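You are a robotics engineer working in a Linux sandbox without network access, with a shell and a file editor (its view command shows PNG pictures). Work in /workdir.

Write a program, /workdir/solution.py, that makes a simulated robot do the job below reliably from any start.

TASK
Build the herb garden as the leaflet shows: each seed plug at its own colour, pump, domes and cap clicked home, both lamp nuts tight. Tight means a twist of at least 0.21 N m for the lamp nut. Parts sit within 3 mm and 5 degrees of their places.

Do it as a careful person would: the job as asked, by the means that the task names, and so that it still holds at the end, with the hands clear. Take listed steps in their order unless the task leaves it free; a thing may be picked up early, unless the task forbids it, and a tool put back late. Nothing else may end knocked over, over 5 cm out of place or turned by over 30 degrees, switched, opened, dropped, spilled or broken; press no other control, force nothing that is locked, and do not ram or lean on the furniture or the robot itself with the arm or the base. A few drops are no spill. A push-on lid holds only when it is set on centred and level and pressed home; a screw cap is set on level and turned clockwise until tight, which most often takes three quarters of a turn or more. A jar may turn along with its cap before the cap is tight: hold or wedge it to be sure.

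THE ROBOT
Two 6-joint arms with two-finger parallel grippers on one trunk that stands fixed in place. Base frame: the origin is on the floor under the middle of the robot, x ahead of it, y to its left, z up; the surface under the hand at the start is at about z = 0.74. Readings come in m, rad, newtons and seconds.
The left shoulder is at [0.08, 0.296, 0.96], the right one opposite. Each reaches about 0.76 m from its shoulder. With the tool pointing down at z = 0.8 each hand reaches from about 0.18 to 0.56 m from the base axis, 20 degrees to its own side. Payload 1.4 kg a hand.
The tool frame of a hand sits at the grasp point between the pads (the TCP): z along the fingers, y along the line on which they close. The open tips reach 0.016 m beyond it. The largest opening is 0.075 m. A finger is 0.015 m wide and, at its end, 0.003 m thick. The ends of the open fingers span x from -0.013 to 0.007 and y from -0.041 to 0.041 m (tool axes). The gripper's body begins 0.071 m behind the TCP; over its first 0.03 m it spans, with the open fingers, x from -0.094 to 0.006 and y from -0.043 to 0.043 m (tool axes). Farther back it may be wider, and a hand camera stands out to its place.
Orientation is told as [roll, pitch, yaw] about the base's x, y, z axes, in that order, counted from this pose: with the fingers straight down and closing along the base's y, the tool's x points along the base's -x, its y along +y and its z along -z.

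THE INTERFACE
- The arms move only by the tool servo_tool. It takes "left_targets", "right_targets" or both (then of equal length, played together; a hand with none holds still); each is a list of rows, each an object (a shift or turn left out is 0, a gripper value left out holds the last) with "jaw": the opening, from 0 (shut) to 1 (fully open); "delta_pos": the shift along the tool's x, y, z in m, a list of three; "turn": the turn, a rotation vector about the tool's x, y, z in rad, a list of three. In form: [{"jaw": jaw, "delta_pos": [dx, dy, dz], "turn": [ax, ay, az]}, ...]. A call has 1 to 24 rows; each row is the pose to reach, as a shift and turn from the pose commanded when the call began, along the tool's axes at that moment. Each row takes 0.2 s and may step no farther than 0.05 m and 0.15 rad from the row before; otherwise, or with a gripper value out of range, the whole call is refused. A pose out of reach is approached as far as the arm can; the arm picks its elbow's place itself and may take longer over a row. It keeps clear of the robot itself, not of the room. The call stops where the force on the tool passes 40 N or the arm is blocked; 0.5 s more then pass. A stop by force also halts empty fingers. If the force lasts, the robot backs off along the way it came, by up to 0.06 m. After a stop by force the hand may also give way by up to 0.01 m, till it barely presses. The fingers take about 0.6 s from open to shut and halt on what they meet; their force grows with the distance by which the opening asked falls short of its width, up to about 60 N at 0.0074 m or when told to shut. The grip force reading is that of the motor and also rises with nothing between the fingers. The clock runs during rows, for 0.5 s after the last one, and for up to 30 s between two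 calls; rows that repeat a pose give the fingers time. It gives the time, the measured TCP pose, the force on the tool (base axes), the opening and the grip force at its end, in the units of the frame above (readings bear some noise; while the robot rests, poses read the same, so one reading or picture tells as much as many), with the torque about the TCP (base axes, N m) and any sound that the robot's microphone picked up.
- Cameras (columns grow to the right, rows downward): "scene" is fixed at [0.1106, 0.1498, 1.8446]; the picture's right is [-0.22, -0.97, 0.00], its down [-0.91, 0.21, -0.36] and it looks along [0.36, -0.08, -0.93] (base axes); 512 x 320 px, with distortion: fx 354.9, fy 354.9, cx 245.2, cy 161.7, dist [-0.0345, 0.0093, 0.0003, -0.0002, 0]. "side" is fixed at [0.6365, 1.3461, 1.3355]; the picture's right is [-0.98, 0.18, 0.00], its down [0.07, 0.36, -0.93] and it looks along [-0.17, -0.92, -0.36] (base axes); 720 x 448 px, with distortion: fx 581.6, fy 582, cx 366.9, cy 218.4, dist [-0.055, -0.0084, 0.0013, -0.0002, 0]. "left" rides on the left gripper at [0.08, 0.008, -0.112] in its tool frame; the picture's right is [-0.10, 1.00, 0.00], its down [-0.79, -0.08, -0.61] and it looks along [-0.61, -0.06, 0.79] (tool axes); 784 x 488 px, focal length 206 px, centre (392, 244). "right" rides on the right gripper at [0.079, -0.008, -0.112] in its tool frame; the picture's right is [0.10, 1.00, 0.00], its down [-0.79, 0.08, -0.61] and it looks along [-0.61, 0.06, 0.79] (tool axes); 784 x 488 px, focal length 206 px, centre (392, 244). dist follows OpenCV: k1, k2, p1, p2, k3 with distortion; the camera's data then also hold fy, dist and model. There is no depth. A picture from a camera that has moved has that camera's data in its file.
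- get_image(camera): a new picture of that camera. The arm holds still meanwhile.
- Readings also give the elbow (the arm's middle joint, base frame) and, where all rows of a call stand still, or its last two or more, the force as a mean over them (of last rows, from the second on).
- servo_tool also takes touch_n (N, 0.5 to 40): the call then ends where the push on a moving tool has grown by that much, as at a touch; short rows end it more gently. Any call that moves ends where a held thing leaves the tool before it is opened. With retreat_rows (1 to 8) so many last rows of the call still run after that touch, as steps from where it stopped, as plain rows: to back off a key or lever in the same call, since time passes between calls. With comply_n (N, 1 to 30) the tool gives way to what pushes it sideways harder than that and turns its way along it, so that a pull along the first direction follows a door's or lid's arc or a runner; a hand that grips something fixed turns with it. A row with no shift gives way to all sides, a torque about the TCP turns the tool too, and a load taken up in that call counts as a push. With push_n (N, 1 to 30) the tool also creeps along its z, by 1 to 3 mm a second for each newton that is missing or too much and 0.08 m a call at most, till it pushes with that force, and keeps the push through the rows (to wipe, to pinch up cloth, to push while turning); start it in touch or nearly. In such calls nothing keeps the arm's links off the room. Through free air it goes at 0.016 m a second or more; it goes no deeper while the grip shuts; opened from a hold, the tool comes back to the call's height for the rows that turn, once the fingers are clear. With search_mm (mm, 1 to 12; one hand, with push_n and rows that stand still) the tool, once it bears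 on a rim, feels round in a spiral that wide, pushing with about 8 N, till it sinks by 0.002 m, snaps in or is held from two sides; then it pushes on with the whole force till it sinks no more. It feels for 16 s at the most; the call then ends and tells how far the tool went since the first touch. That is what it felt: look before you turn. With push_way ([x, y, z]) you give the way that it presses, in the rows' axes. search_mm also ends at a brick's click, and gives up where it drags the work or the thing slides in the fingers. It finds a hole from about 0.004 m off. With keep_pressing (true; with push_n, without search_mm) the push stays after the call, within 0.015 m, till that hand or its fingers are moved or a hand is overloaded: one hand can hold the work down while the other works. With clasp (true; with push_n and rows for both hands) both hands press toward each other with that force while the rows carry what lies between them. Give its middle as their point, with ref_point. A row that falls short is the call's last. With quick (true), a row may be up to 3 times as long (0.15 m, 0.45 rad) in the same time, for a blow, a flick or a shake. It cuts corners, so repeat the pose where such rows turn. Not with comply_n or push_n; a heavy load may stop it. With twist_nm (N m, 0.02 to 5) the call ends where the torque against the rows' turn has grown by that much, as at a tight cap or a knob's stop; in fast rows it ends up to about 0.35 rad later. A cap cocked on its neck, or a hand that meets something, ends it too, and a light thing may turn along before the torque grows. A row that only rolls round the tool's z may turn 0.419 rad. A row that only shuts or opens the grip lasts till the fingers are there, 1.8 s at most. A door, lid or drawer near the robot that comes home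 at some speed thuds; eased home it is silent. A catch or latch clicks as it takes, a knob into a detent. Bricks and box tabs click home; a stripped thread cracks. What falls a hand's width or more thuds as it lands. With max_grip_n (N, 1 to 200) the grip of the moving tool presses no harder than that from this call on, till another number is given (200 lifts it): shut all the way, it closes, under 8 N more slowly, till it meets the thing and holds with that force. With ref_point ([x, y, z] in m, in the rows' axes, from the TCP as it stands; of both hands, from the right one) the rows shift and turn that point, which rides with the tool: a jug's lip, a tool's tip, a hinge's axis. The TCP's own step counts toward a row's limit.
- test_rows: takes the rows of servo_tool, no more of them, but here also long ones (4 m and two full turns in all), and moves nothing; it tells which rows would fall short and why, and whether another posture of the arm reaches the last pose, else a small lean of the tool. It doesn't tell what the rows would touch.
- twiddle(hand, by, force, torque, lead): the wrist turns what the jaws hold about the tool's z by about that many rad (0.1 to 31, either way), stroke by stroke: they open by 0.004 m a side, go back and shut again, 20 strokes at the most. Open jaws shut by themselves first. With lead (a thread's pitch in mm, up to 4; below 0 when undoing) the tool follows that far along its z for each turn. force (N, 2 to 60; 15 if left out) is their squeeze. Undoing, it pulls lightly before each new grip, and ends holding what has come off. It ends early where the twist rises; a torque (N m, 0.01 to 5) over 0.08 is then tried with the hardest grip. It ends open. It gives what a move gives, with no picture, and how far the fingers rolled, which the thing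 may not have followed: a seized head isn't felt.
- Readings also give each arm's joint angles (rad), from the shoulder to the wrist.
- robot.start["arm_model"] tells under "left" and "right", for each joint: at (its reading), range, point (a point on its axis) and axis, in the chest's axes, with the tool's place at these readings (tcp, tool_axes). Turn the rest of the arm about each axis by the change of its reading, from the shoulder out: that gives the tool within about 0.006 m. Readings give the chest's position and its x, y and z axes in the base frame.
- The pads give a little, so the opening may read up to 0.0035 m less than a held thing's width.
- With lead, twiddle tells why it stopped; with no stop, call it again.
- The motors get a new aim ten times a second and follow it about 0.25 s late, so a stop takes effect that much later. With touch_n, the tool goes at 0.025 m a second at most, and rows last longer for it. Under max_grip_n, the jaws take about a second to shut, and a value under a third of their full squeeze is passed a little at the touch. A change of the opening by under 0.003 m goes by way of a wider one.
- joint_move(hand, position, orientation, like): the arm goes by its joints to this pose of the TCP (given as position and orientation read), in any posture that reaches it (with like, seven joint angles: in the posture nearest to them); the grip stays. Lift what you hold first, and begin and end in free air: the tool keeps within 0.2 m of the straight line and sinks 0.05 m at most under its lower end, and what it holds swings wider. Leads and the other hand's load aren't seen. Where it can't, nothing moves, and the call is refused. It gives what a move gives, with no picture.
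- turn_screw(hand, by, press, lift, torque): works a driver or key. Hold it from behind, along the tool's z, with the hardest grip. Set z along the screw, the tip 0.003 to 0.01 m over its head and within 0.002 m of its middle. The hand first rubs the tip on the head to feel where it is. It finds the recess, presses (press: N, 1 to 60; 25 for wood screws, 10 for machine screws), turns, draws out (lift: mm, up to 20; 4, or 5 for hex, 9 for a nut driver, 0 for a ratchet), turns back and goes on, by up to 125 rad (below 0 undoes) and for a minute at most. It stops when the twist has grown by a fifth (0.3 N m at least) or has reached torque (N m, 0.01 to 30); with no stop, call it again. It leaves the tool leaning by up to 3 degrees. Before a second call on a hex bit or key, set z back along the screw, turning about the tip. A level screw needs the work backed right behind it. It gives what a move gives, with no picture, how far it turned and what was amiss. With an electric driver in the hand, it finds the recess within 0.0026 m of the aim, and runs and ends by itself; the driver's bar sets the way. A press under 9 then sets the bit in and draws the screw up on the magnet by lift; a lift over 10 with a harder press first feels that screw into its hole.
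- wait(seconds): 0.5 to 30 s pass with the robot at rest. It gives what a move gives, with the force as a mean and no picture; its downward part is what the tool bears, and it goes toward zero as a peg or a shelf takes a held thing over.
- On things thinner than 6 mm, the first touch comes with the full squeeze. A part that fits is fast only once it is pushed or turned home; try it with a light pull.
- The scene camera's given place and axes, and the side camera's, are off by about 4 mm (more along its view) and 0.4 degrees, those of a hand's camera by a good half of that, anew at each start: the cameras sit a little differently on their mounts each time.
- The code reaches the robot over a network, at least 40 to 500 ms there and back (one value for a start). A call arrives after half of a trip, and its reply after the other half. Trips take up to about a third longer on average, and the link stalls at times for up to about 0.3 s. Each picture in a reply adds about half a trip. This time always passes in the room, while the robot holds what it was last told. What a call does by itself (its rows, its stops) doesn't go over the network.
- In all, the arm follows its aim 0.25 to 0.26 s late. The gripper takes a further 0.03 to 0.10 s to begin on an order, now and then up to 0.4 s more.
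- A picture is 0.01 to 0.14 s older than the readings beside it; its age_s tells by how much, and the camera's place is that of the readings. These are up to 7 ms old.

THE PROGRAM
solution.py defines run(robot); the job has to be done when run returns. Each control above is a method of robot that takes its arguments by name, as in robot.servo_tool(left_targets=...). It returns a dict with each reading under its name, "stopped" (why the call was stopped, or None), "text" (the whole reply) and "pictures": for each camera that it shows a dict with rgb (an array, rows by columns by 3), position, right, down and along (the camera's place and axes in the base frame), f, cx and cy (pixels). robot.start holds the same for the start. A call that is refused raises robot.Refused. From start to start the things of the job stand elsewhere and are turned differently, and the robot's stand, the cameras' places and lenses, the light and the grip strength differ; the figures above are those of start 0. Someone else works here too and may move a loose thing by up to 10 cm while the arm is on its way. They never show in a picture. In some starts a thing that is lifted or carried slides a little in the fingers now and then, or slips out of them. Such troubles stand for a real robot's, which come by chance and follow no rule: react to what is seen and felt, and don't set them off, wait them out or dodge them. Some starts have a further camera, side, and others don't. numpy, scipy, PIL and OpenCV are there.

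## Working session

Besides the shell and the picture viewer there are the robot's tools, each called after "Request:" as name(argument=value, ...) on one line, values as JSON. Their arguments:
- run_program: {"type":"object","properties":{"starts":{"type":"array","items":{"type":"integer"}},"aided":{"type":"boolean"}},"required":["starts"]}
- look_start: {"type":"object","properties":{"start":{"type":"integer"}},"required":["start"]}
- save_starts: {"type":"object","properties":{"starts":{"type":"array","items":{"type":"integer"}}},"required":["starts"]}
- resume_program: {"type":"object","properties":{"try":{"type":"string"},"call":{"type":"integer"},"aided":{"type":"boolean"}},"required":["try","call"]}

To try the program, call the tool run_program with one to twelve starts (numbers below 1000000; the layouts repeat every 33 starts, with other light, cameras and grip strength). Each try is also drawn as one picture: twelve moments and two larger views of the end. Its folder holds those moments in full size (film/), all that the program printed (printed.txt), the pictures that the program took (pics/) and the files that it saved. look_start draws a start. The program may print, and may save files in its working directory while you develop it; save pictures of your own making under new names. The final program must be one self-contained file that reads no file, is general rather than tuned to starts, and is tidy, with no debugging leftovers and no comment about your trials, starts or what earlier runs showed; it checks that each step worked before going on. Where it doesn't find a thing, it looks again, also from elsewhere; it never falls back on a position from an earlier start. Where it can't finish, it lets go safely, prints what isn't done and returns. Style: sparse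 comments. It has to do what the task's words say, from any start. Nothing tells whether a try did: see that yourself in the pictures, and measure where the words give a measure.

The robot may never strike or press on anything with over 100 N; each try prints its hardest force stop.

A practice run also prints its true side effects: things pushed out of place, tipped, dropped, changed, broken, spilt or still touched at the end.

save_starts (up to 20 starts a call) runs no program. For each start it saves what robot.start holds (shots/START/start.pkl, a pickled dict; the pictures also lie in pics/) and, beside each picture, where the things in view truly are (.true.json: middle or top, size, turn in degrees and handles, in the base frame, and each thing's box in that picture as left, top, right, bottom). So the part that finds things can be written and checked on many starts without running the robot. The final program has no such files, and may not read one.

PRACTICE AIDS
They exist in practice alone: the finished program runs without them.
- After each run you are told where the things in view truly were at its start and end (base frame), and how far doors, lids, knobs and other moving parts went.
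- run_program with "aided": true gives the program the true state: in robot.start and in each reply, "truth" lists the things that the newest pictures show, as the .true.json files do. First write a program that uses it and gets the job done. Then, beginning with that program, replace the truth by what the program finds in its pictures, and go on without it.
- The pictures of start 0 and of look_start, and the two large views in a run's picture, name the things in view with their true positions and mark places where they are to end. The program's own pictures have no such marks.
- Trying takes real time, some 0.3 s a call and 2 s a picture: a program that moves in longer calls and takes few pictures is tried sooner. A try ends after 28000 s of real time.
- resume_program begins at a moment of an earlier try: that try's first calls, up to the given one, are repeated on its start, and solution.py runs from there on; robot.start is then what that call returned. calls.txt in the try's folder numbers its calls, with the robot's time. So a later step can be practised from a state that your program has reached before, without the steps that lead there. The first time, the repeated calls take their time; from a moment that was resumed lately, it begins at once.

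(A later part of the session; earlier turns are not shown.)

```bash
cd /workdir && wc -l src/*.py && ls . exp runs
```

```text
   170 src/01_base.py
   176 src/02_belief.py
   123 src/03_solids.py
    99 src/04_parts.py
   200 src/05_view.py
    87 src/06_calib.py
   279 src/07_world.py
   163 src/08_arm.py
   175 src/09_motion.py
   134 src/10_grasps.py
   221 src/11_hands.py
   283 src/12_job.py
  2110 total
.:
build.py
cache
dev.py
devpickle.py
ed.py
ent.py
exp
geo.py
jt.py
lg.sh
mont.py
off.py
p_.py
pics
q_.py
runs
see.py
shots
solution.py
src
start0
tk.py
tr.py
v

exp:
a3.py
a5.py
ab.py
base0.py
base1.py
bench.py
cache.py
cols.py
common.py
det.py
dims0.py
dims1.py
dims2.py
dims3.py
e1.py
e2.py
e3.py
e4.py
e5.py
e6.py
fake.py
fitfinger.py
fitk.py
fitk2.py
lag.py
manh.py
ortho.py
r.py
refit.py
sfm.py

runs:
003_start4
004_start0
005_start0
005_start10
005_start4
006_start0
006_start10
006_start4
008_start10
009_start10
010_start17
011_start17
012_start10
012_start4
013_start0
013_start1
013_start21
013_start3
013_start8
014_start10
014_start4
015_start4
016_start10
016_start3
016_start4
017_start4
018_start4
019_start10
019_start3
019_start4
020_start3
020_start4
021_start4
022_start35
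022_start37
022_start41
022_start43
022_start68
022_start70
022_start71
022_start72
023_start10
```

```bash
cd /workdir && cat src/01_base.py src/02_belief.py src/03_solids.py
```

```text
"""Builds the herb garden with two soft arms, guided by their hand cameras."""
import contextlib
import copy
import functools
import itertools
import os
import weakref
from collections import namedtuple

os.environ.setdefault('OPENBLAS_NUM_THREADS', '1')

import cv2
import numpy as np
from numpy.linalg import inv, norm
from scipy.spatial import ConvexHull

cv2.setNumThreads(1)


# ---------------------------------------------------------------- geometry

MM = 0.001
DEG = np.pi / 180
TABLE = 0.74
EX, EY, EZ = np.eye(3)
DOWN = np.diag([-1.0, 1.0, -1.0])


def unit(v):
    return v / (norm(v, axis=-1, keepdims=True) + 1e-12)


def cross(a, b):
    return a[..., (1, 2, 0)] * b[..., (2, 0, 1)] - a[..., (2, 0, 1)] * b[..., (1, 2, 0)]


def wrap(angle, period=2 * np.pi):
    return (angle + period / 2) % period - period / 2


def rot(vector):
    return cv2.Rodrigues(np.array(vector, float))[0]


def rotvec(R):
    v = np.array([R[2, 1] - R[1, 2], R[0, 2] - R[2, 0], R[1, 0] - R[0, 1]]) / 2
    c = (R[0, 0] + R[1, 1] + R[2, 2] - 1) / 2
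    return unit(v) * np.arctan2(norm(v), c) if c > -0.9 else cv2.Rodrigues(R)[0].ravel()


def rx(angle):
    return rot((angle, 0, 0))


def ry(angle):
    return rot((0, angle, 0))


def rz(angle):
    return rot((0, 0, angle))


def pose(position=(0, 0, 0), R=None):
    T = np.eye(4)
    T[:3, 3] = position
    if R is not None:
        T[:3, :3] = R
    return T


def small(twist):
    return pose(twist[:3], rot(twist[3:]))


def difference(A, B):
    """The shift and turn from pose A to pose B, in A's axes."""
    D = inv(A) @ B
    return np.r_[D[:3, 3], rotvec(D[:3, :3])]


def carry(T, points):
    return points @ T[:3, :3].T + T[:3, 3]


def raised(T, height):
    return pose(EZ * height) @ T


def yaw_of(T):
    return np.arctan2(T[1, 0] - T[0, 1], T[0, 0] + T[1, 1])


def tilt_of(T):
    return np.arccos(np.clip(T[2, 2], -1, 1))


def adjoint(T):
    A = np.zeros((6, 6))
    A[:3, :3] = A[3:, 3:] = T[:3, :3]
    A[:3, 3:] = cross(T[:3, 3], T[:3, :3].T).T
    return A


# ---------------------------------------------------------------- kinematics

SIDES = {'left': 1, 'right': -1}
UPPER_ARM, FOREARM, WRIST = 0.264, np.array([0.245, 0, 0.06]), 0.074
STRAIGHT = np.arctan2(FOREARM[2], FOREARM[0])
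TCP = np.array([0.044, 0, 0.1663])
JOINT_LOW = np.array([-2.4, -1.45, 0.63, -1.51, -1.51, -2.03])
JOINT_HIGH = np.array([2.4, 2.0, 2.95, 1.51, 1.51, 2.03])


def shoulder(side):
    return pose((0.06, 0.3 * SIDES[side], 0.96))


def linkage(q):
    """Tool pose, joint points and joint axes, all from the shoulder."""
    A = rz(q[0])
    P = A @ ry(q[1] + q[2] + q[3] - np.pi)
    R = P @ rx(q[4]) @ rz(q[5]) @ DOWN
    points = np.cumsum([np.zeros(3), 0.02 * A[:, 0], A @ ry(q[1])[:, 2] * UPPER_ARM,
                        A @ ry(q[1] + q[2] - np.pi / 2) @ FOREARM, -WRIST * P[:, 2], np.zeros(3)], axis=0)
    axes = np.array([EZ, A[:, 1], A[:, 1], A[:, 1], P[:, 0], -R[:, 2]])
    return pose(points[5] + R @ TCP, R), points, axes


def forward(q):
    return linkage(q)[0]


def levers(q, point=(0, 0, 0)):
    """How each joint shifts and turns a point that rides with the tool."""
    T, points, axes = linkage(q)
    return np.c_[cross(axes, carry(T, np.array(point)) - points), axes].T


def folded(x, z, pitch):
    """The three parallel joints for a wrist this far out and up and a pitch of the hand, or None."""
    fore = np.hypot(FOREARM[0], FOREARM[2])
    c = (x * x + z * z - UPPER_ARM ** 2 - fore ** 2) / (2 * UPPER_ARM * fore)
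    if abs(c) > 1:
        return None
    bend = np.arccos(c)
    lift = np.arctan2(x, z) - np.arctan2(fore * np.sin(bend), UPPER_ARM + fore * c)
    elbow = bend + STRAIGHT
    return lift, elbow, pitch + np.pi - lift - elbow


def inverse(T):
    """Joint angles for a tool pose from the shoulder, or None if it is too far."""
    w = T[:3, 3] - T[:3, :3] @ TCP
    azimuth = np.arctan2(w[1], w[0])
    M = rz(-azimuth) @ T[:3, :3] @ DOWN
    pitch = np.arctan2(M[0, 2], M[2, 2])
    middle = folded(np.hypot(w[0], w[1]) - 0.02 + WRIST * np.sin(pitch), w[2] + WRIST * np.cos(pitch), pitch)
    return middle and np.array([azimuth, *middle, -np.arcsin(M[1, 2]), np.arctan2(M[1, 0], M[1, 1])])


def lifted(q, height, inward=0):
    """The posture in which the wrist is this much higher and nearer, and drawn in further if need be."""
    x, _, z = linkage(q * (0, 1, 1, 1, 1, 1))[1][3] - 0.02 * EX
    z, reach = min(z + height, max(z, 0.32)), max(0.46, np.hypot(x, z))
    middle = folded(min(max(x - inward, min(x, 0.15)), np.sqrt(reach ** 2 - z ** 2)), z, q[1:4].sum() - np.pi)
    return np.clip([q[0], *middle, *q[4:]], JOINT_LOW, JOINT_HIGH)


def joint_margin(q):
    return -1.0 if q is None else min((q - JOINT_LOW).min(), (JOINT_HIGH - q).min())
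# ---------------------------------------------------------------- estimation

class Belief:
    """One Gaussian over the arms' errors, the camera mounts and the poses of all things."""

    SLOTS = 80

    def __init__(self):
        self.size = 6 * self.SLOTS
        self.P = np.zeros((self.size, self.size))
        self.blocks = weakref.WeakValueDictionary()

    def enrol(self, block):
        slot = next(k for k in range(self.SLOTS) if k not in self.blocks)
        self.blocks[slot] = block
        return slice(6 * slot, 6 * slot + 6)

    def shift(self, step):
        for block in self.blocks.values():
            block.nudge(step[block.at])

    def spread(self, J):
        used = J.any(axis=0)
        return J[:, used] @ self.P[np.ix_(used, used)] @ J[:, used].T

    def gain(self, J, information):
        PJ = self.P @ J.T
        return PJ @ inv(np.eye(len(J)) + information @ J @ PJ), PJ

    def update(self, J, information, pull):
        """Takes in a measurement of J @ state, given in information form."""
        K, PJ = self.gain(J, information)
        change = K @ information @ PJ.T
        self.P -= (change + change.T) / 2
        self.shift(K @ pull)

    def derive(self, block, F, sigma):
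        """Makes a block's error F @ state plus fresh noise."""
        rows = F @ self.P
        own = rows @ F.T + np.diag(np.square(sigma) * np.ones(6))
        self.P[block.at] = rows
        self.P[:, block.at] = rows.T
        self.P[block.at, block.at] = own


class Block:
    """Six uncertain numbers."""

    def __init__(self, belief, sigma, value=(0,) * 6):
        self.belief = belief
        self.at = belief.enrol(self)
        self.value = np.array(value, float)
        self.forget(sigma)

    def forget(self, sigma):
        P = self.belief.P
        P[self.at] = P[:, self.at] = 0
        P[self.at, self.at] = np.diag(np.square(sigma) * np.ones(6))

    def nudge(self, step):
        self.value += step


class Frame(Block):
    """An uncertain pose on a parent frame, or in the room."""

    def __init__(self, belief, T, sigma, parent=None):
        super().__init__(belief, sigma)
        self.local, self.parent = T, parent

    def nudge(self, step):
        self.local = self.local @ small(step)

    @property
    def T(self):
        return self.parent.T @ self.local if self.parent else self.local

    def jacobian(self, parent=None):
        """How the state moves this frame, as a twist in the room's axes."""
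        parent = parent or self.parent
        J = parent.jacobian() if parent else np.zeros((6, self.belief.size))
        J[:, self.at] += adjoint(parent.T @ self.local if parent else self.local)
        return J

    def attach(self, parent):
        T = self.T
        F = adjoint(inv(T)) @ (self.jacobian() - (parent.jacobian() if parent else 0))
        self.belief.derive(self, F, 0)
        self.parent, self.local = parent, inv(parent.T) @ T if parent else T

    def loosen(self, sigma, axes=None):
        """Adds doubt, in the frame's own axes or those of another pose."""
        A = np.eye(6) if axes is None else adjoint(inv(self.T) @ axes)
        self.belief.P[self.at, self.at] += A * np.square(sigma) @ A.T

    def pin(self, T, sigma, axes, anchor=None):
        """Takes in that the frame lies at a pose which is fixed to the room or to an anchor, unless that is absurd."""
        J = adjoint(inv(axes)) @ (self.jacobian() - (anchor.jacobian() if anchor else 0))
        information, miss = np.diag(sigma ** -2), difference(axes, T @ inv(self.T) @ axes)
        likely = miss @ np.linalg.solve(self.belief.spread(J) + np.diag(sigma ** 2), miss) < 30
        if likely:
            self.belief.update(J, information, information @ miss)
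        dbg2('pin', likely, miss / doubt(1, 1))
        return likely


FREE = 1e6


def doubt(shift, turn):
    """Standard deviations of a pose from millimetres and degrees."""
    return np.r_[np.ones(3) * shift * MM, np.ones(3) * turn * DEG]


class ArmModel:
    """How an arm's true pose differs from what its motors read."""

    MIDDLE = np.array([0, 0.4, 1.4, 1.0, 0, 0])
    PLAY = np.array([0.06, 0.06, 0.06, 0.12, 0.12, 0.12]) * DEG
    MASSES = np.triu(np.tile([0, 1.47, 0.98, 0.47, 0.4, 0.55], (6, 1)))

    def __init__(self, belief, side):
        self.belief = belief
        self.base = Frame(belief, shoulder(side) @ pose((0.004, 0, -0.006), ry(-0.012)), doubt(7, 0.35))
        self.offset = Block(belief, np.array([0.5, 1.2, 1.2, 3.5, 2.5, 3.5]) * DEG)
        self.gain = Block(belief, [0.003, 0.006, 0.004, 0.006, 0.006, 0.003], [0, 0, 0, -0.004, -0.005, 0])
        self.sag = Block(belief, [0.003, 0.001, 0.002, 0.004, 0.004, 0], [0.002, 0.0005, 0, 0.004, 0, 0])
        self.backlash = Block(belief, 0.0007, np.array([3.0, 1.0, 0.2, 0.8, 2.2, 1.4]) / 1000)

    def weight(self, q):
        T, points, axes = linkage(q)
        centres = np.array([points[0], points[1:3].mean(0), points[2:4].mean(0), points[4] + 0.05 * axes[4],
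                            points[4], points[4] + 0.08 * T[:3, 2]])
        moments = self.MASSES @ centres - self.MASSES.sum(1)[:, None] * points
        return (axes * cross(moments, -9.81 * EZ)).sum(1)

    def factors(self, q):
        """What each group of errors does to the joints; a nearly stretched arm falls short of its reading."""
        sag = np.diag(self.weight(q))
        sag[1:4, 0] = np.array([-0.49, 1, -0.51]) / max(q[2] - STRAIGHT, 0.3) ** 3
        return [(self.offset, np.eye(6)), (self.gain, np.diag(q - self.MIDDLE)), (self.sag, sag)]

    def error(self, q):
        return sum(factor @ block.value for block, factor in self.factors(q))


class Posture(Block):
    """An arm at one set of readings, with the play that its joints have there."""

    def __init__(self, model, q, drive, before=None):
        super().__init__(model.belief, model.PLAY)
        self.model, self.q = model, q
        self.factors = model.factors(q) + [(model.backlash, -np.diag(drive))]
        if before:
            kept = 0.8 * np.exp(-norm(q - before.q))
            F = np.zeros((6, self.belief.size))
            F[:, before.at] = kept * np.eye(6)
            self.belief.derive(self, F, model.PLAY * np.sqrt(1 - kept ** 2))
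            self.value = kept * before.value

    @property
    def angles(self):
        return self.q + self.value + sum(factor @ block.value for block, factor in self.factors)

    @property
    def T(self):
        return self.model.base.T @ forward(self.angles)

    def jacobian(self):
        _, points, axes = linkage(self.angles)
        columns = adjoint(self.model.base.T) @ np.c_[cross(points, axes), axes].T
        J = self.model.base.jacobian()
        J[:, self.at] = columns
        for block, factor in self.factors:
            J[:, block.at] = columns @ factor
        return J
# ---------------------------------------------------------------- shapes

def line(a, b):
    """Edge samples, each a point and the stretch of edge that it stands for."""
    n = int(np.clip(norm(b - a) / (1.5 * MM), 1, 60))
    return np.c_[a + np.outer((np.arange(n) + 0.5) / n, b - a), np.tile((b - a) / n, (n, 1))]


class Polytope:
    """The convex hull of some corners."""

    def __init__(self, corners, pairs=None):
        self.corners = np.array(corners, float) * MM
        self.planes = np.unique(ConvexHull(self.corners).equations.round(7), axis=0)
        if pairs is None:
            on = np.abs(self.corners @ self.planes[:, :3].T + self.planes[:, 3]) < 1e-6
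            pairs = np.argwhere(np.triu(on.astype(int) @ on.T, 1) >= 2)
        self.samples = np.vstack([np.zeros((0, 6))] + [line(self.corners[i], self.corners[j]) for i, j in pairs])

    def edges(self, eye):
        return self.samples

    def span(self, eye, rays):
        """Where rays enter and leave, and how far the faces there look up."""
        slope = self.planes[:, :3] @ rays.T + 1e-15
        t = -(self.planes[:, :3] @ eye + self.planes[:, 3])[:, None] / slope
        enter, leave = np.where(slope < 0, t, -9), np.where(slope > 0, t, 9)
        return enter.max(0), leave.min(0), self.planes[enter.argmax(0), 2], self.planes[leave.argmin(0), 2]

    def distance(self, points, topless=False):
        planes = self.planes[self.planes[:, 2] < 0.99] if topless else self.planes
        return (planes[:, :3] @ points.T + planes[:, 3:]).max(0)


class Round:
    """An upright cylinder or cone."""

    def __init__(self, low, high, width, top_width=None, x=0):
        self.z = np.array([low, high]) * MM
        self.r = np.array([width, top_width or width]) * MM / 2
        self.centre = EX * x * MM
        self.flare = (self.r[1] - self.r[0]) / (self.z[1] - self.z[0])
        n = int(np.clip(self.r.max() * 4000, 16, 80))
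        turn = np.arange(n) * 2 * np.pi / n
        out = np.c_[np.cos(turn), np.sin(turn), 0 * turn]
        self.samples = np.vstack([np.c_[self.centre + r * out + z * EZ, cross(EZ, out) * r * turn[1]]
                                  for r, z in zip(self.r, self.z)])
        self.corners = self.samples[:, :3]

    def edges(self, eye):
        x, y, z = eye - self.centre
        c = (self.r[0] + self.flare * (z - self.z[0])) / (np.hypot(x, y) + 1e-9)
        limbs = []
        for turn in np.arctan2(y, x) + np.arccos(c) * np.array([-1, 1]) if abs(c) < 1 else ():
            limbs.append(line(*(self.centre + np.c_[self.r * np.cos(turn), self.r * np.sin(turn), self.z])))
        return np.vstack([self.samples] + limbs)

    def span(self, eye, rays):
        x, y, z = eye - self.centre
        dx, dy, dz = rays.T + 1e-15
        radius, growth = self.r[0] + self.flare * (z - self.z[0]), self.flare * dz
        a, b = dx * dx + dy * dy - growth ** 2, x * dx + y * dy - radius * growth
        root = np.sqrt(np.maximum(b * b - a * (x * x + y * y - radius ** 2), 0))
        enter = np.where((a < 0) & (growth < 0), -9, (-b - root) / a)
        leave = np.where((a < 0) & (growth > 0), 9, (-b + root) / a)
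        ends = (self.z[:, None] - z) / dz
        first, last, side = ends.min(0), ends.max(0), -self.flare / np.hypot(1, self.flare)
        return (np.maximum(enter, first), np.minimum(leave, last),
                np.where(first > enter, -np.sign(dz), side), np.where(last < leave, np.sign(dz), side))

    def distance(self, points, topless=False):
        x, y, z = (points - self.centre).T
        side = (np.hypot(x, y) - self.r[0] - self.flare * (z - self.z[0])) / np.hypot(1, self.flare)
        return np.maximum(side, self.z[0] - z if topless else np.maximum(self.z[0] - z, z - self.z[1]))


def box(length, width, low, high, x=0, y=0):
    return Polytope(list(itertools.product((x - length / 2, x + length / 2),
                                           (y - width / 2, y + width / 2), (low, high))))


Solid = namedtuple('Solid', 'colour body pockets', defaults=[()])


class Shape:
    """Coloured convex solids with pockets cut into them."""

    def __init__(self, *solids, smooth=False):
        self.solids, self.smooth = solids, smooth
        self.pieces = list(dict.fromkeys(p for s in solids for p in (s.body, *s.pockets)))
        self.corners = np.vstack([s.body.corners for s in solids])
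        self.low, self.high = self.corners.min(0), self.corners.max(0)
        self.centre = (self.low + self.high) / 2
        self.radius = norm(self.corners - self.centre, axis=1).max()
        self.levers = norm((self.high - self.centre) * (1 - np.eye(3)), axis=1)

    def points(self):
        """Points about 6 mm apart on its edges."""
        points = np.vstack([self.corners] + [s.body.edges(EX)[:, :3] for s in self.solids])
        return points[np.unique((points / (6 * MM)).round(), axis=0, return_index=True)[1]]

    def edges(self, eye):
        return np.vstack([piece.edges(eye) for piece in self.pieces])

    def cast(self, eye, rays):
        """Depth and shaded colour of what each ray meets."""
        depth, colour = np.full(len(rays), 9.0), np.zeros((len(rays), 3))
        spans = {piece: piece.span(eye, rays) for piece in self.pieces}
        for solid in self.solids:
            t, end, up, _ = spans[solid.body]
            for pocket in solid.pockets:
                enter, leave, _, floor = spans[pocket]
                within = (enter < t + 1e-6) & (t < leave)
                t, up = np.where(within, leave, t), np.where(within, -floor, up)
            hit = (t > 0) & (t < end - 1e-6) & (t < depth)
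            depth[hit] = t[hit]
            colour[hit] = np.outer(0.88 + 0.1 * up[hit], solid.colour)
        return depth, colour

    def distance(self, points):
        return np.min([np.max([s.body.distance(points)] + [-p.distance(points, True) for p in s.pockets], axis=0)
                       for s in self.solids], axis=0)
```

```bash
cd /workdir && cat src/04_parts.py src/05_view.py
```

```text
# ---------------------------------------------------------------- the kit and the hands (mm)

WOOD, WHITE, DARK, TEAL = (130, 99, 66), (180, 179, 173), (55, 55, 54), (62, 142, 138)
GLASS, SOIL, MIRROR = (132, 146, 144), (58, 48, 42), (np.nan,) * 3
HERBS = {'basil': ((62, 124, 66), -118), 'thyme': ((102, 72, 138), -58),
         'dill': ((185, 152, 42), 58), 'chive': ((160, 54, 50), 118)}
POST_X = 166
STORED = np.array([(-42, 0, 8), (42, 0, 8)]) * MM
# A finger in sections: z, x of its back edge, and y of its inner and outer face.
FINGER = np.array([(16, -3.7, 0, 2.6), (-10, -26.6, 0.8, 7.0), (-50, -62, 2.7, 23.2), (-63, -92, 3, 28)])
OPEN = 0.075


@functools.lru_cache(maxsize=200)
def hand(width):
    """The gripper at an opening, in the tool's axes; of its edges only the outline is kept."""
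    solids = [Solid(DARK, Polytope(list(itertools.product((-94, 7), (-43, 43), (-87, -56))), [])),
              Solid(DARK, Round(-215, -86, 57, x=-44))]
    for s, k in itertools.product((-1, 1), range(3)):
        corners = [(x, s * (y + width / MM / 2), z) for z, back, inner, outer in FINGER[k:k + 2]
                   for x in (back, 6.6) for y in (inner, outer)]
        solids.append(Solid(DARK, Polytope(corners, [(0, 4), (3, 7)] if k < 2 else [])))
    return Shape(*solids)


@functools.lru_cache(maxsize=200)
def hand_balls(width):
    """Centres and radii of balls that cover the fingers, the gripper's body and its camera."""
    balls = [(80, 0, -116, 26)] + [(x, 0, -119, 14) for x in (10, 30, 50)]
    balls += [(-44, 0, z, 40) for z in (-120, -155, -190)]
    balls += [(x, y, z, 6) for x in np.linspace(-91, 4, 7) for y in np.linspace(-40, 40, 6) for z in (-60, -84)]
    for z in (16, 11, 5, -2, -10, -19, -29, -40, -52):
        back, inner, outer = (np.interp(z, FINGER[::-1, 0], FINGER[::-1, k]) for k in (1, 2, 3))
        balls += [(x, s * (y + width / MM / 2), z, 0) for x in np.linspace(back, 6.6, 3 if z > 0 else 5)
                  for y in (inner, outer) for s in (-1, 1)]
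    return np.array(balls) * MM


def kit():
    bore, filler, ends = Round(30, 48.9, 27), Round(0, 22.8, 20.4), (-POST_X, POST_X)
    shapes = {
        'tank': Shape(Solid(WHITE, box(368, 119.8, 0, 69.4), [box(294, 107.6, 62, 69.4), box(294, 98, 7, 62)]
                            + [box(17, 17, 40, 69.4, x) for x in ends]),
                      Solid(TEAL, box(46, 38, 7, 13), [box(41.6, 33.6, 7, 13), box(13, 38, 7, 13)]),
                      Solid(TEAL, box(100, 0.2, 20.8, 51, y=-60))),
        'deck': Shape(Solid(DARK, box(291.6, 106, 0, 4.5), [Round(0, 4.5, 31, x=x) for _, x in HERBS.values()]
                            + [filler]),
                      Solid(DARK, Round(4.5, 22.8, 26.6), [filler]),
                      *[Solid(colour, box(48.4, 21.6, 4.5, 4.8, x, -37.4)) for colour, x in HERBS.values()]),
        'basket': Shape(*[Solid(WHITE, Round(*ring), [bore]) for ring in (
            (0, 35.8, 24.5, 30.4), (35.8, 38.8, 42.25), (38.8, 47, 33), (47, 48.9, 33, 31.7))], smooth=True),
        'dome': Shape(Solid(GLASS, Round(0, 28.6, 39.8)), Solid(GLASS, Round(28.6, 33.6, 39.8, 33.8))),
        'cap': Shape(Solid(TEAL, Round(0, 18.2, 35.6))),
        'nut': Shape(Solid(DARK, Round(0, 13, 30.4))),
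        'pump': Shape(Solid(DARK, box(39.7, 31.7, 0, 27.6)), Solid(DARK, Round(27.6, 35.5, 7.2))),
        'bar': Shape(Solid(WHITE, box(368, 48, 0, 15.7), [Round(0, 15.7, 10, x=x) for x in ends]),
                     Solid(TEAL, box(279.4, 15.6, 15.7, 15.9))),
        'post': Shape(Solid(MIRROR, box(15.8, 15.8, 0, 149.7)), Solid(MIRROR, Round(149.7, 174.5, 7.4))),
        'rack': Shape(Solid(WOOD, box(251, 52, 6, 19.5), [Round(6, 19.5, 23.4, x=x) for x in (-90, -30, 30, 90)]),
                      Solid(WOOD, box(320, 52, 0, 6))),
        'holder': Shape(Solid(WOOD, box(150, 50, 0, 8)),
                        *[Solid(WOOD, box(30, 30, 8, 29, x), [box(18.4, 18.4, 8, 29, x)]) for x in (-42, 42)]),
        'leaflet': Shape(Solid(WHITE, Polytope([(x + d, y, z) for x, z in ((0, 0), (150, 260))
                                                for d in (0, 3) for y in (-210, 210)]))),
    }
    shapes['stand'] = Shape(*shapes['holder'].solids, *[Solid(MIRROR, body) for x in (-42, 42) for body in (
        box(15.8, 15.8, 8, 157.7, x), Round(157.7, 182.5, 7.4, x=x))])
    for herb, (colour, _) in HERBS.items():
        shapes[herb] = Shape(Solid(SOIL, Round(0, 41.3, 18.7, 24)), Solid(colour, Round(41.3, 59, 24)))
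    return shapes


SHAPES = kit()
SMALL = ('basket', 'dome', 'cap', 'nut', 'pump', *HERBS)
KINDS = ('tank', 'deck', 'bar', 'post', 'rack', *SMALL)
COUNTS = {'basket': 4, 'dome': 4, 'post': 2, 'nut': 2}
WEIGHTS = {'deck': 1.7, 'pump': 0.6, 'post': 1.0, 'bar': 1.2}
# The turn about its own z after which a part looks the same; round parts are not listed.
SYMMETRY = {'tank': 360, 'deck': 360, 'leaflet': 360, 'bar': 180, 'pump': 180, 'rack': 180, 'holder': 180,
            'stand': 180, 'post': 90}
# The turns from upright in which a part comes to rest once it has tipped over.
TIPPED = {**dict.fromkeys(HERBS, [ry(86.4 * DEG)]), **dict.fromkeys(('dome', 'cap', 'nut', 'post'), [ry(90 * DEG)]),
          'basket': [ry(76 * DEG)], 'pump': [ry(90 * DEG), rx(90 * DEG)]}


def resting(kind, R):
    """A part's pose on the plane z = 0, turned by R, with its middle over the origin."""
    shape = SHAPES[kind]
    return pose((*-(R @ shape.centre)[:2], -(shape.corners @ R[2]).min()), R)


def levelled(kind, T):
    """The nearest pose in which a part lies still on a level floor."""
    ups = [R[2] for R in [np.eye(3)] + TIPPED.get(kind, [])]
    if kind not in SYMMETRY:
        ups = [np.r_[unit(T[2, :2]) * norm(up[:2]), up[2]] for up in ups]
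    up = max(ups, key=lambda up: up @ T[2, :3])
    middle = pose(carry(T, SHAPES[kind].centre))
    return middle @ pose(R=rot(cross(T[:3, :3] @ up, EZ))) @ inv(middle) @ T
# ---------------------------------------------------------------- pictures

Posed = namedtuple('Posed', 'T shape')
Match = namedtuple('Match', 'T support amount surprise information pull', defaults=[0] * 5)
SEEN = 0.45
VIVID = np.float32(2 * np.eye(3) - 1 / 3)


def cast(scene, eye, rays):
    """Depth, colour and index of what each ray meets; the colour of the room is unknown."""
    depth, colour, owner = np.full(len(rays), 8.0), np.full((len(rays), 3), np.nan), np.full(len(rays), -1)
    centres = np.reshape([carry(T, shape.centre) for T, shape in scene], (-1, 3)) - eye
    gap = (centres ** 2).sum(1) - [shape.radius ** 2 for _, shape in scene]
    towards = centres @ rays.T > np.where(gap > 0, np.sqrt(np.abs(gap)), -9)[:, None]
    for k in np.flatnonzero(towards.any(1)):
        (T, shape), near = scene[k], np.flatnonzero(towards[k])
        origin, local = (eye - T[:3, 3]) @ T[:3, :3], rays[near] @ T[:3, :3] + 1e-12
        low, high = (shape.low - origin) / local, (shape.high - origin) / local
        boxed = np.minimum(low, high).max(1) < np.minimum(np.maximum(low, high).min(1), depth[near])
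        if boxed.any():
            t, c = shape.cast(origin, local[boxed])
            closer = t < depth[near[boxed]]
            hit = near[boxed][closer]
            depth[hit], colour[hit], owner[hit] = t[closer], c[closer], k
    return depth, colour, owner


class View:
    """A hand camera's picture, tied to the posture in which it was taken."""

    def __init__(self, arm, picture):
        self.arm, self.posture, self.width = arm, arm.posture, arm.width
        self.rgb = np.ascontiguousarray(picture['rgb'], np.uint8)
        self.focal = picture['f']
        self.middle = np.array([picture['cx'], picture['cy']]) - 0.5
        self.lens = np.array([[self.focal, 0, self.middle[0]], [0, self.focal, self.middle[1]], [0, 0, 1]])

    @property
    def T(self):
        return self.posture.T @ self.arm.camera.local

    def jacobian(self):
        return self.arm.camera.jacobian(self.posture)

    def robot(self):
        return [Posed(self.posture.T, hand(self.width))]

    def hidden(self):
        mask, to_camera = np.zeros(self.rgb.shape[:2], np.uint8), inv(self.T)
        for T, shape in self.robot():
            for solid in shape.solids:
                corners = carry(to_camera @ T, solid.body.corners)
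                if corners[:, 2].max() > 0.05:
                    corners[:, 2] = np.maximum(corners[:, 2], 0.01)
                    cv2.fillConvexPoly(mask, cv2.convexHull(self.pixels(corners).astype(np.int32)), 1)
        return cv2.dilate(mask, np.ones((11, 11), np.uint8)) > 0

    def pixels(self, points):
        """Projects points given in the camera's axes."""
        return points[..., :2] / np.maximum(points[..., 2:], 1e-4) * self.focal + self.middle

    def rays(self, pixels):
        flat = (pixels - self.middle) / self.focal
        return unit(np.concatenate([flat, np.ones_like(flat[..., :1])], axis=-1))

    def contains(self, pixels):
        return (np.abs(pixels - self.middle) < self.middle - 4).all(-1)

    def shows(self, T, shape):
        return self.contains(self.pixels(carry(inv(self.T) @ T, np.vstack([shape.centre, shape.corners])))).any()

    def colours(self, pixels):
        return cv2.remap(self.rgb, pixels.astype(np.float32), None, cv2.INTER_LINEAR,
                         borderMode=cv2.BORDER_REPLICATE) * self.arm.balance


class Outline:
    """The edges that a view should show of one shape, with the step in colour across each."""

    def __init__(self, view, T, shape, others):
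        self.view, camera = view, view.T
        self.to_camera = inv(camera)
        self.samples = shape.edges(carry(inv(T), camera[:3, 3]))
        points, pixels, normals, length = self.project(T)
        run = np.cumsum(length * view.contains(pixels))
        kept = np.diff(run // max(2.5, run[-1] / 700), prepend=0) > 0
        probes = pixels[kept] + normals[kept] * np.reshape([-1.6, -0.1, 0.1, 1.6], (4, 1, 1))
        depth, colour, owner = cast([Posed(T, shape)] + others, camera[:3, 3],
                                    view.rays(probes.reshape(-1, 2)) @ camera[:3, :3].T)
        depth, colour, owner = depth.reshape(4, -1), colour.reshape(4, -1, 3) @ VIVID, owner.reshape(4, -1)
        behind = depth / norm(points[kept], axis=1) - 1
        step = colour[2] - colour[1]
        crowded = np.maximum(norm(colour[0] - colour[1], axis=1), norm(colour[3] - colour[2], axis=1))
        contour = behind[1:3].max(0) > 0.01
        seen = ((behind[1:3].max(0) > -0.003) & ((owner == 0) | (behind > -0.02)).all(0) & (owner[1:3] == 0).any(0)
                & ~(crowded > 15 + 0.6 * norm(step, axis=1)) & (contour | (not shape.smooth)))
        self.index = np.flatnonzero(kept)[seen]
        self.samples, self.step = self.samples[self.index], step[seen]
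        self.contrast = norm(self.step, axis=1)
        shading = 0.1 * (norm(colour[1], axis=1) * contour)[seen]
        self.weight = np.clip(np.nan_to_num(self.contrast + shading, nan=60) / 80, 0.1, 1)

    def project(self, T):
        C = self.to_camera @ T
        points = carry(C, self.samples[:, :3])
        pixels = self.view.pixels(points)
        along = self.view.pixels(points + self.samples[:, 3:] @ C[:3, :3].T) - pixels
        return points, pixels, unit(along)[:, ::-1] * (1, -1), norm(along, axis=1)

    def sensitivity(self, T):
        """Pixels by which each sample moves across its edge for a small change of the pose."""
        points, _, normals, _ = self.project(T)
        slope = np.c_[normals, -(normals * points[:, :2]).sum(1) / points[:, 2]] * self.view.focal / points[:, 2:]
        slope = slope @ (self.to_camera @ T)[:3, :3]
        return np.c_[slope, cross(self.samples[:, :3], slope)]

    def peaks(self, T, reach):
        """Strength (0 to 1) and exact place of the picture's edges along each sample's normal."""
        _, pixels, normals, _ = self.project(T)
        offsets = np.arange(-reach - 2, reach + 3)
        track = pixels[:, None] + offsets[:, None] * normals[:, None]
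        strip = sum(self.view.colours(track + side * normals[:, None, ::-1] * (1, -1)) for side in (-1, 0, 1))
        slope = (strip[:, 2:] - strip[:, :-2]) @ VIVID / 6
        size, signed = norm(slope, axis=2), (slope @ unit(np.nan_to_num(self.step))[:, :, None])[..., 0]
        response = np.where((self.contrast > 50)[:, None], np.maximum(1.5 * signed - 0.5 * size, 0), size)
        before, here, after = response[:, :-2], response[:, 1:-1], response[:, 2:]
        floor = 3.2 + 0.04 * np.nan_to_num(self.contrast, nan=20)[:, None]
        strength = ((here > before) & (here >= after)) * here ** 3 / (here ** 3 + floor ** 3)
        return strength, offsets[2:-2] + np.clip((after - before) / (np.abs(4 * here - 2 * before - 2 * after) + 1e-6), -1, 1)


DRAWS = np.random.default_rng(1).normal(size=(1200, 6))


def search(J, strength, weight, lengthwise):
    """The whitened change of pose that lays most samples onto edges; few of them fix it lengthwise."""
    spread, reach = np.median(norm(J, axis=1)), strength.shape[1] // 2
    offsets, draws = np.arange(2 * reach + 1), DRAWS[:1200 if spread > 3 else 300]
    cloud = 1.3 * draws
    for scale in (0.25, 0.1, 0.04, 0.02):
        blur = max(0.8, scale * spread)
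        table = np.minimum(strength @ np.exp(-((offsets - offsets[:, None]) / blur) ** 2 / 2), 1)
        cells = np.clip(cloud @ J.T + reach + 0.5, 0, 2 * reach).astype(int) + np.arange(len(J)) * len(offsets)
        score = table.take(cells) @ weight / weight.sum() - 0.006 * (cloud ** 2).sum(1)
        best = cloud[np.argsort(-score)[:10]]
        cloud = np.tile(best, (30, 1)) + scale * DRAWS[-300:]
        cloud = np.vstack([cloud, best[0] + np.outer(np.linspace(-3, 3, 61), lengthwise)])
    return best[0]


def fit(views, T, shape, covariance, others):
    """Lays a shape onto the edges in the views, starting from an uncertain pose."""
    values, axes = np.linalg.eigh(covariance)
    L, z, drawn = axes * np.sqrt(np.maximum(values, 0)), np.zeros(6), None
    for stage in range(3):
        now = T @ small(L @ z)
        if drawn is None or np.abs(J @ (z - drawn)).mean() > 1:
            outlines = [Outline(view, now, shape, [p for p in view.robot() if p.shape is not shape] + others)
                        for view in views]
            outlines, drawn = [o for o in outlines if len(o.samples)], z
            if sum(o.weight.sum() for o in outlines) < 4:
                return Match(T)
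        full = np.vstack([o.sensitivity(now) for o in outlines])
        J, weight = full @ L, np.concatenate([o.weight for o in outlines])
        reach = int(np.clip(3 * norm(J, axis=1).max() + 1, 3, 45)) if stage == 0 else 3
        strength, place = map(np.vstack, zip(*[o.peaks(now, reach) for o in outlines]))
        if stage == 0:
            lengthwise = unit(np.linalg.pinv(L, 1e-6)[:, shape.levers.argmin()])
            z = search(J, strength, weight, lengthwise) if reach > 4 else z
            continue
        start = z
        for sigma in (1.3, 1.0, 0.8) if stage == 1 else (0.8, 0.7, 0.7):
            miss = place - (J @ (z - start))[:, None]
            share = strength * np.exp(-(miss / sigma) ** 2 / 2)
            share *= (weight / (0.2 + share.sum(1)) / 0.5 ** 2)[:, None]
            firmness, force = share.sum(1), (share * place).sum(1)
            z = start + np.linalg.solve(J.T * firmness @ J + np.eye(6), J.T @ force - start)
    support = (strength * np.exp(-(miss / 1.2) ** 2 / 2)).max(1) @ weight / weight.sum()
    # Bright faces seem to swell or shrink; that is solved for and dropped.
    full = np.c_[full, np.concatenate([np.tanh(np.nan_to_num(o.step).sum(1) / 100) for o in outlines])]
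    H, b = full.T * firmness @ full, full.T @ force
    swell = H[:6, 6] / (H[6, 6] + 1 / 0.15 ** 2)
    information, pull = H[:6, :6] - np.outer(swell, H[6, :6]), b[:6] - swell * b[6]
    return Match(T @ small(L @ z), support, weight.sum(), z @ z, information, pull + information @ L @ start)


def observe(view, T, jacobian, shape, others):
    """Measures one shape in one view and, if it is there, corrects the belief."""
    belief = view.posture.belief
    J = adjoint(inv(T)) @ (jacobian - view.jacobian())
    jitter = 0.1 * MM + 0.15 * norm(T[:3, 3] - view.T[:3, 3]) / view.focal
    noise = np.diag((jitter / np.r_[1, 1, 1, shape.levers]) ** 2)
    match = fit([view], T, shape, 2 * belief.spread(J) + noise, others)
    if match.surprise > 25:
        return match._replace(support=0)
    if match.support > SEEN:
        damping = inv(np.eye(6) + match.information @ noise)
        belief.update(J, damping @ match.information, damping @ match.pull)
    return match
```

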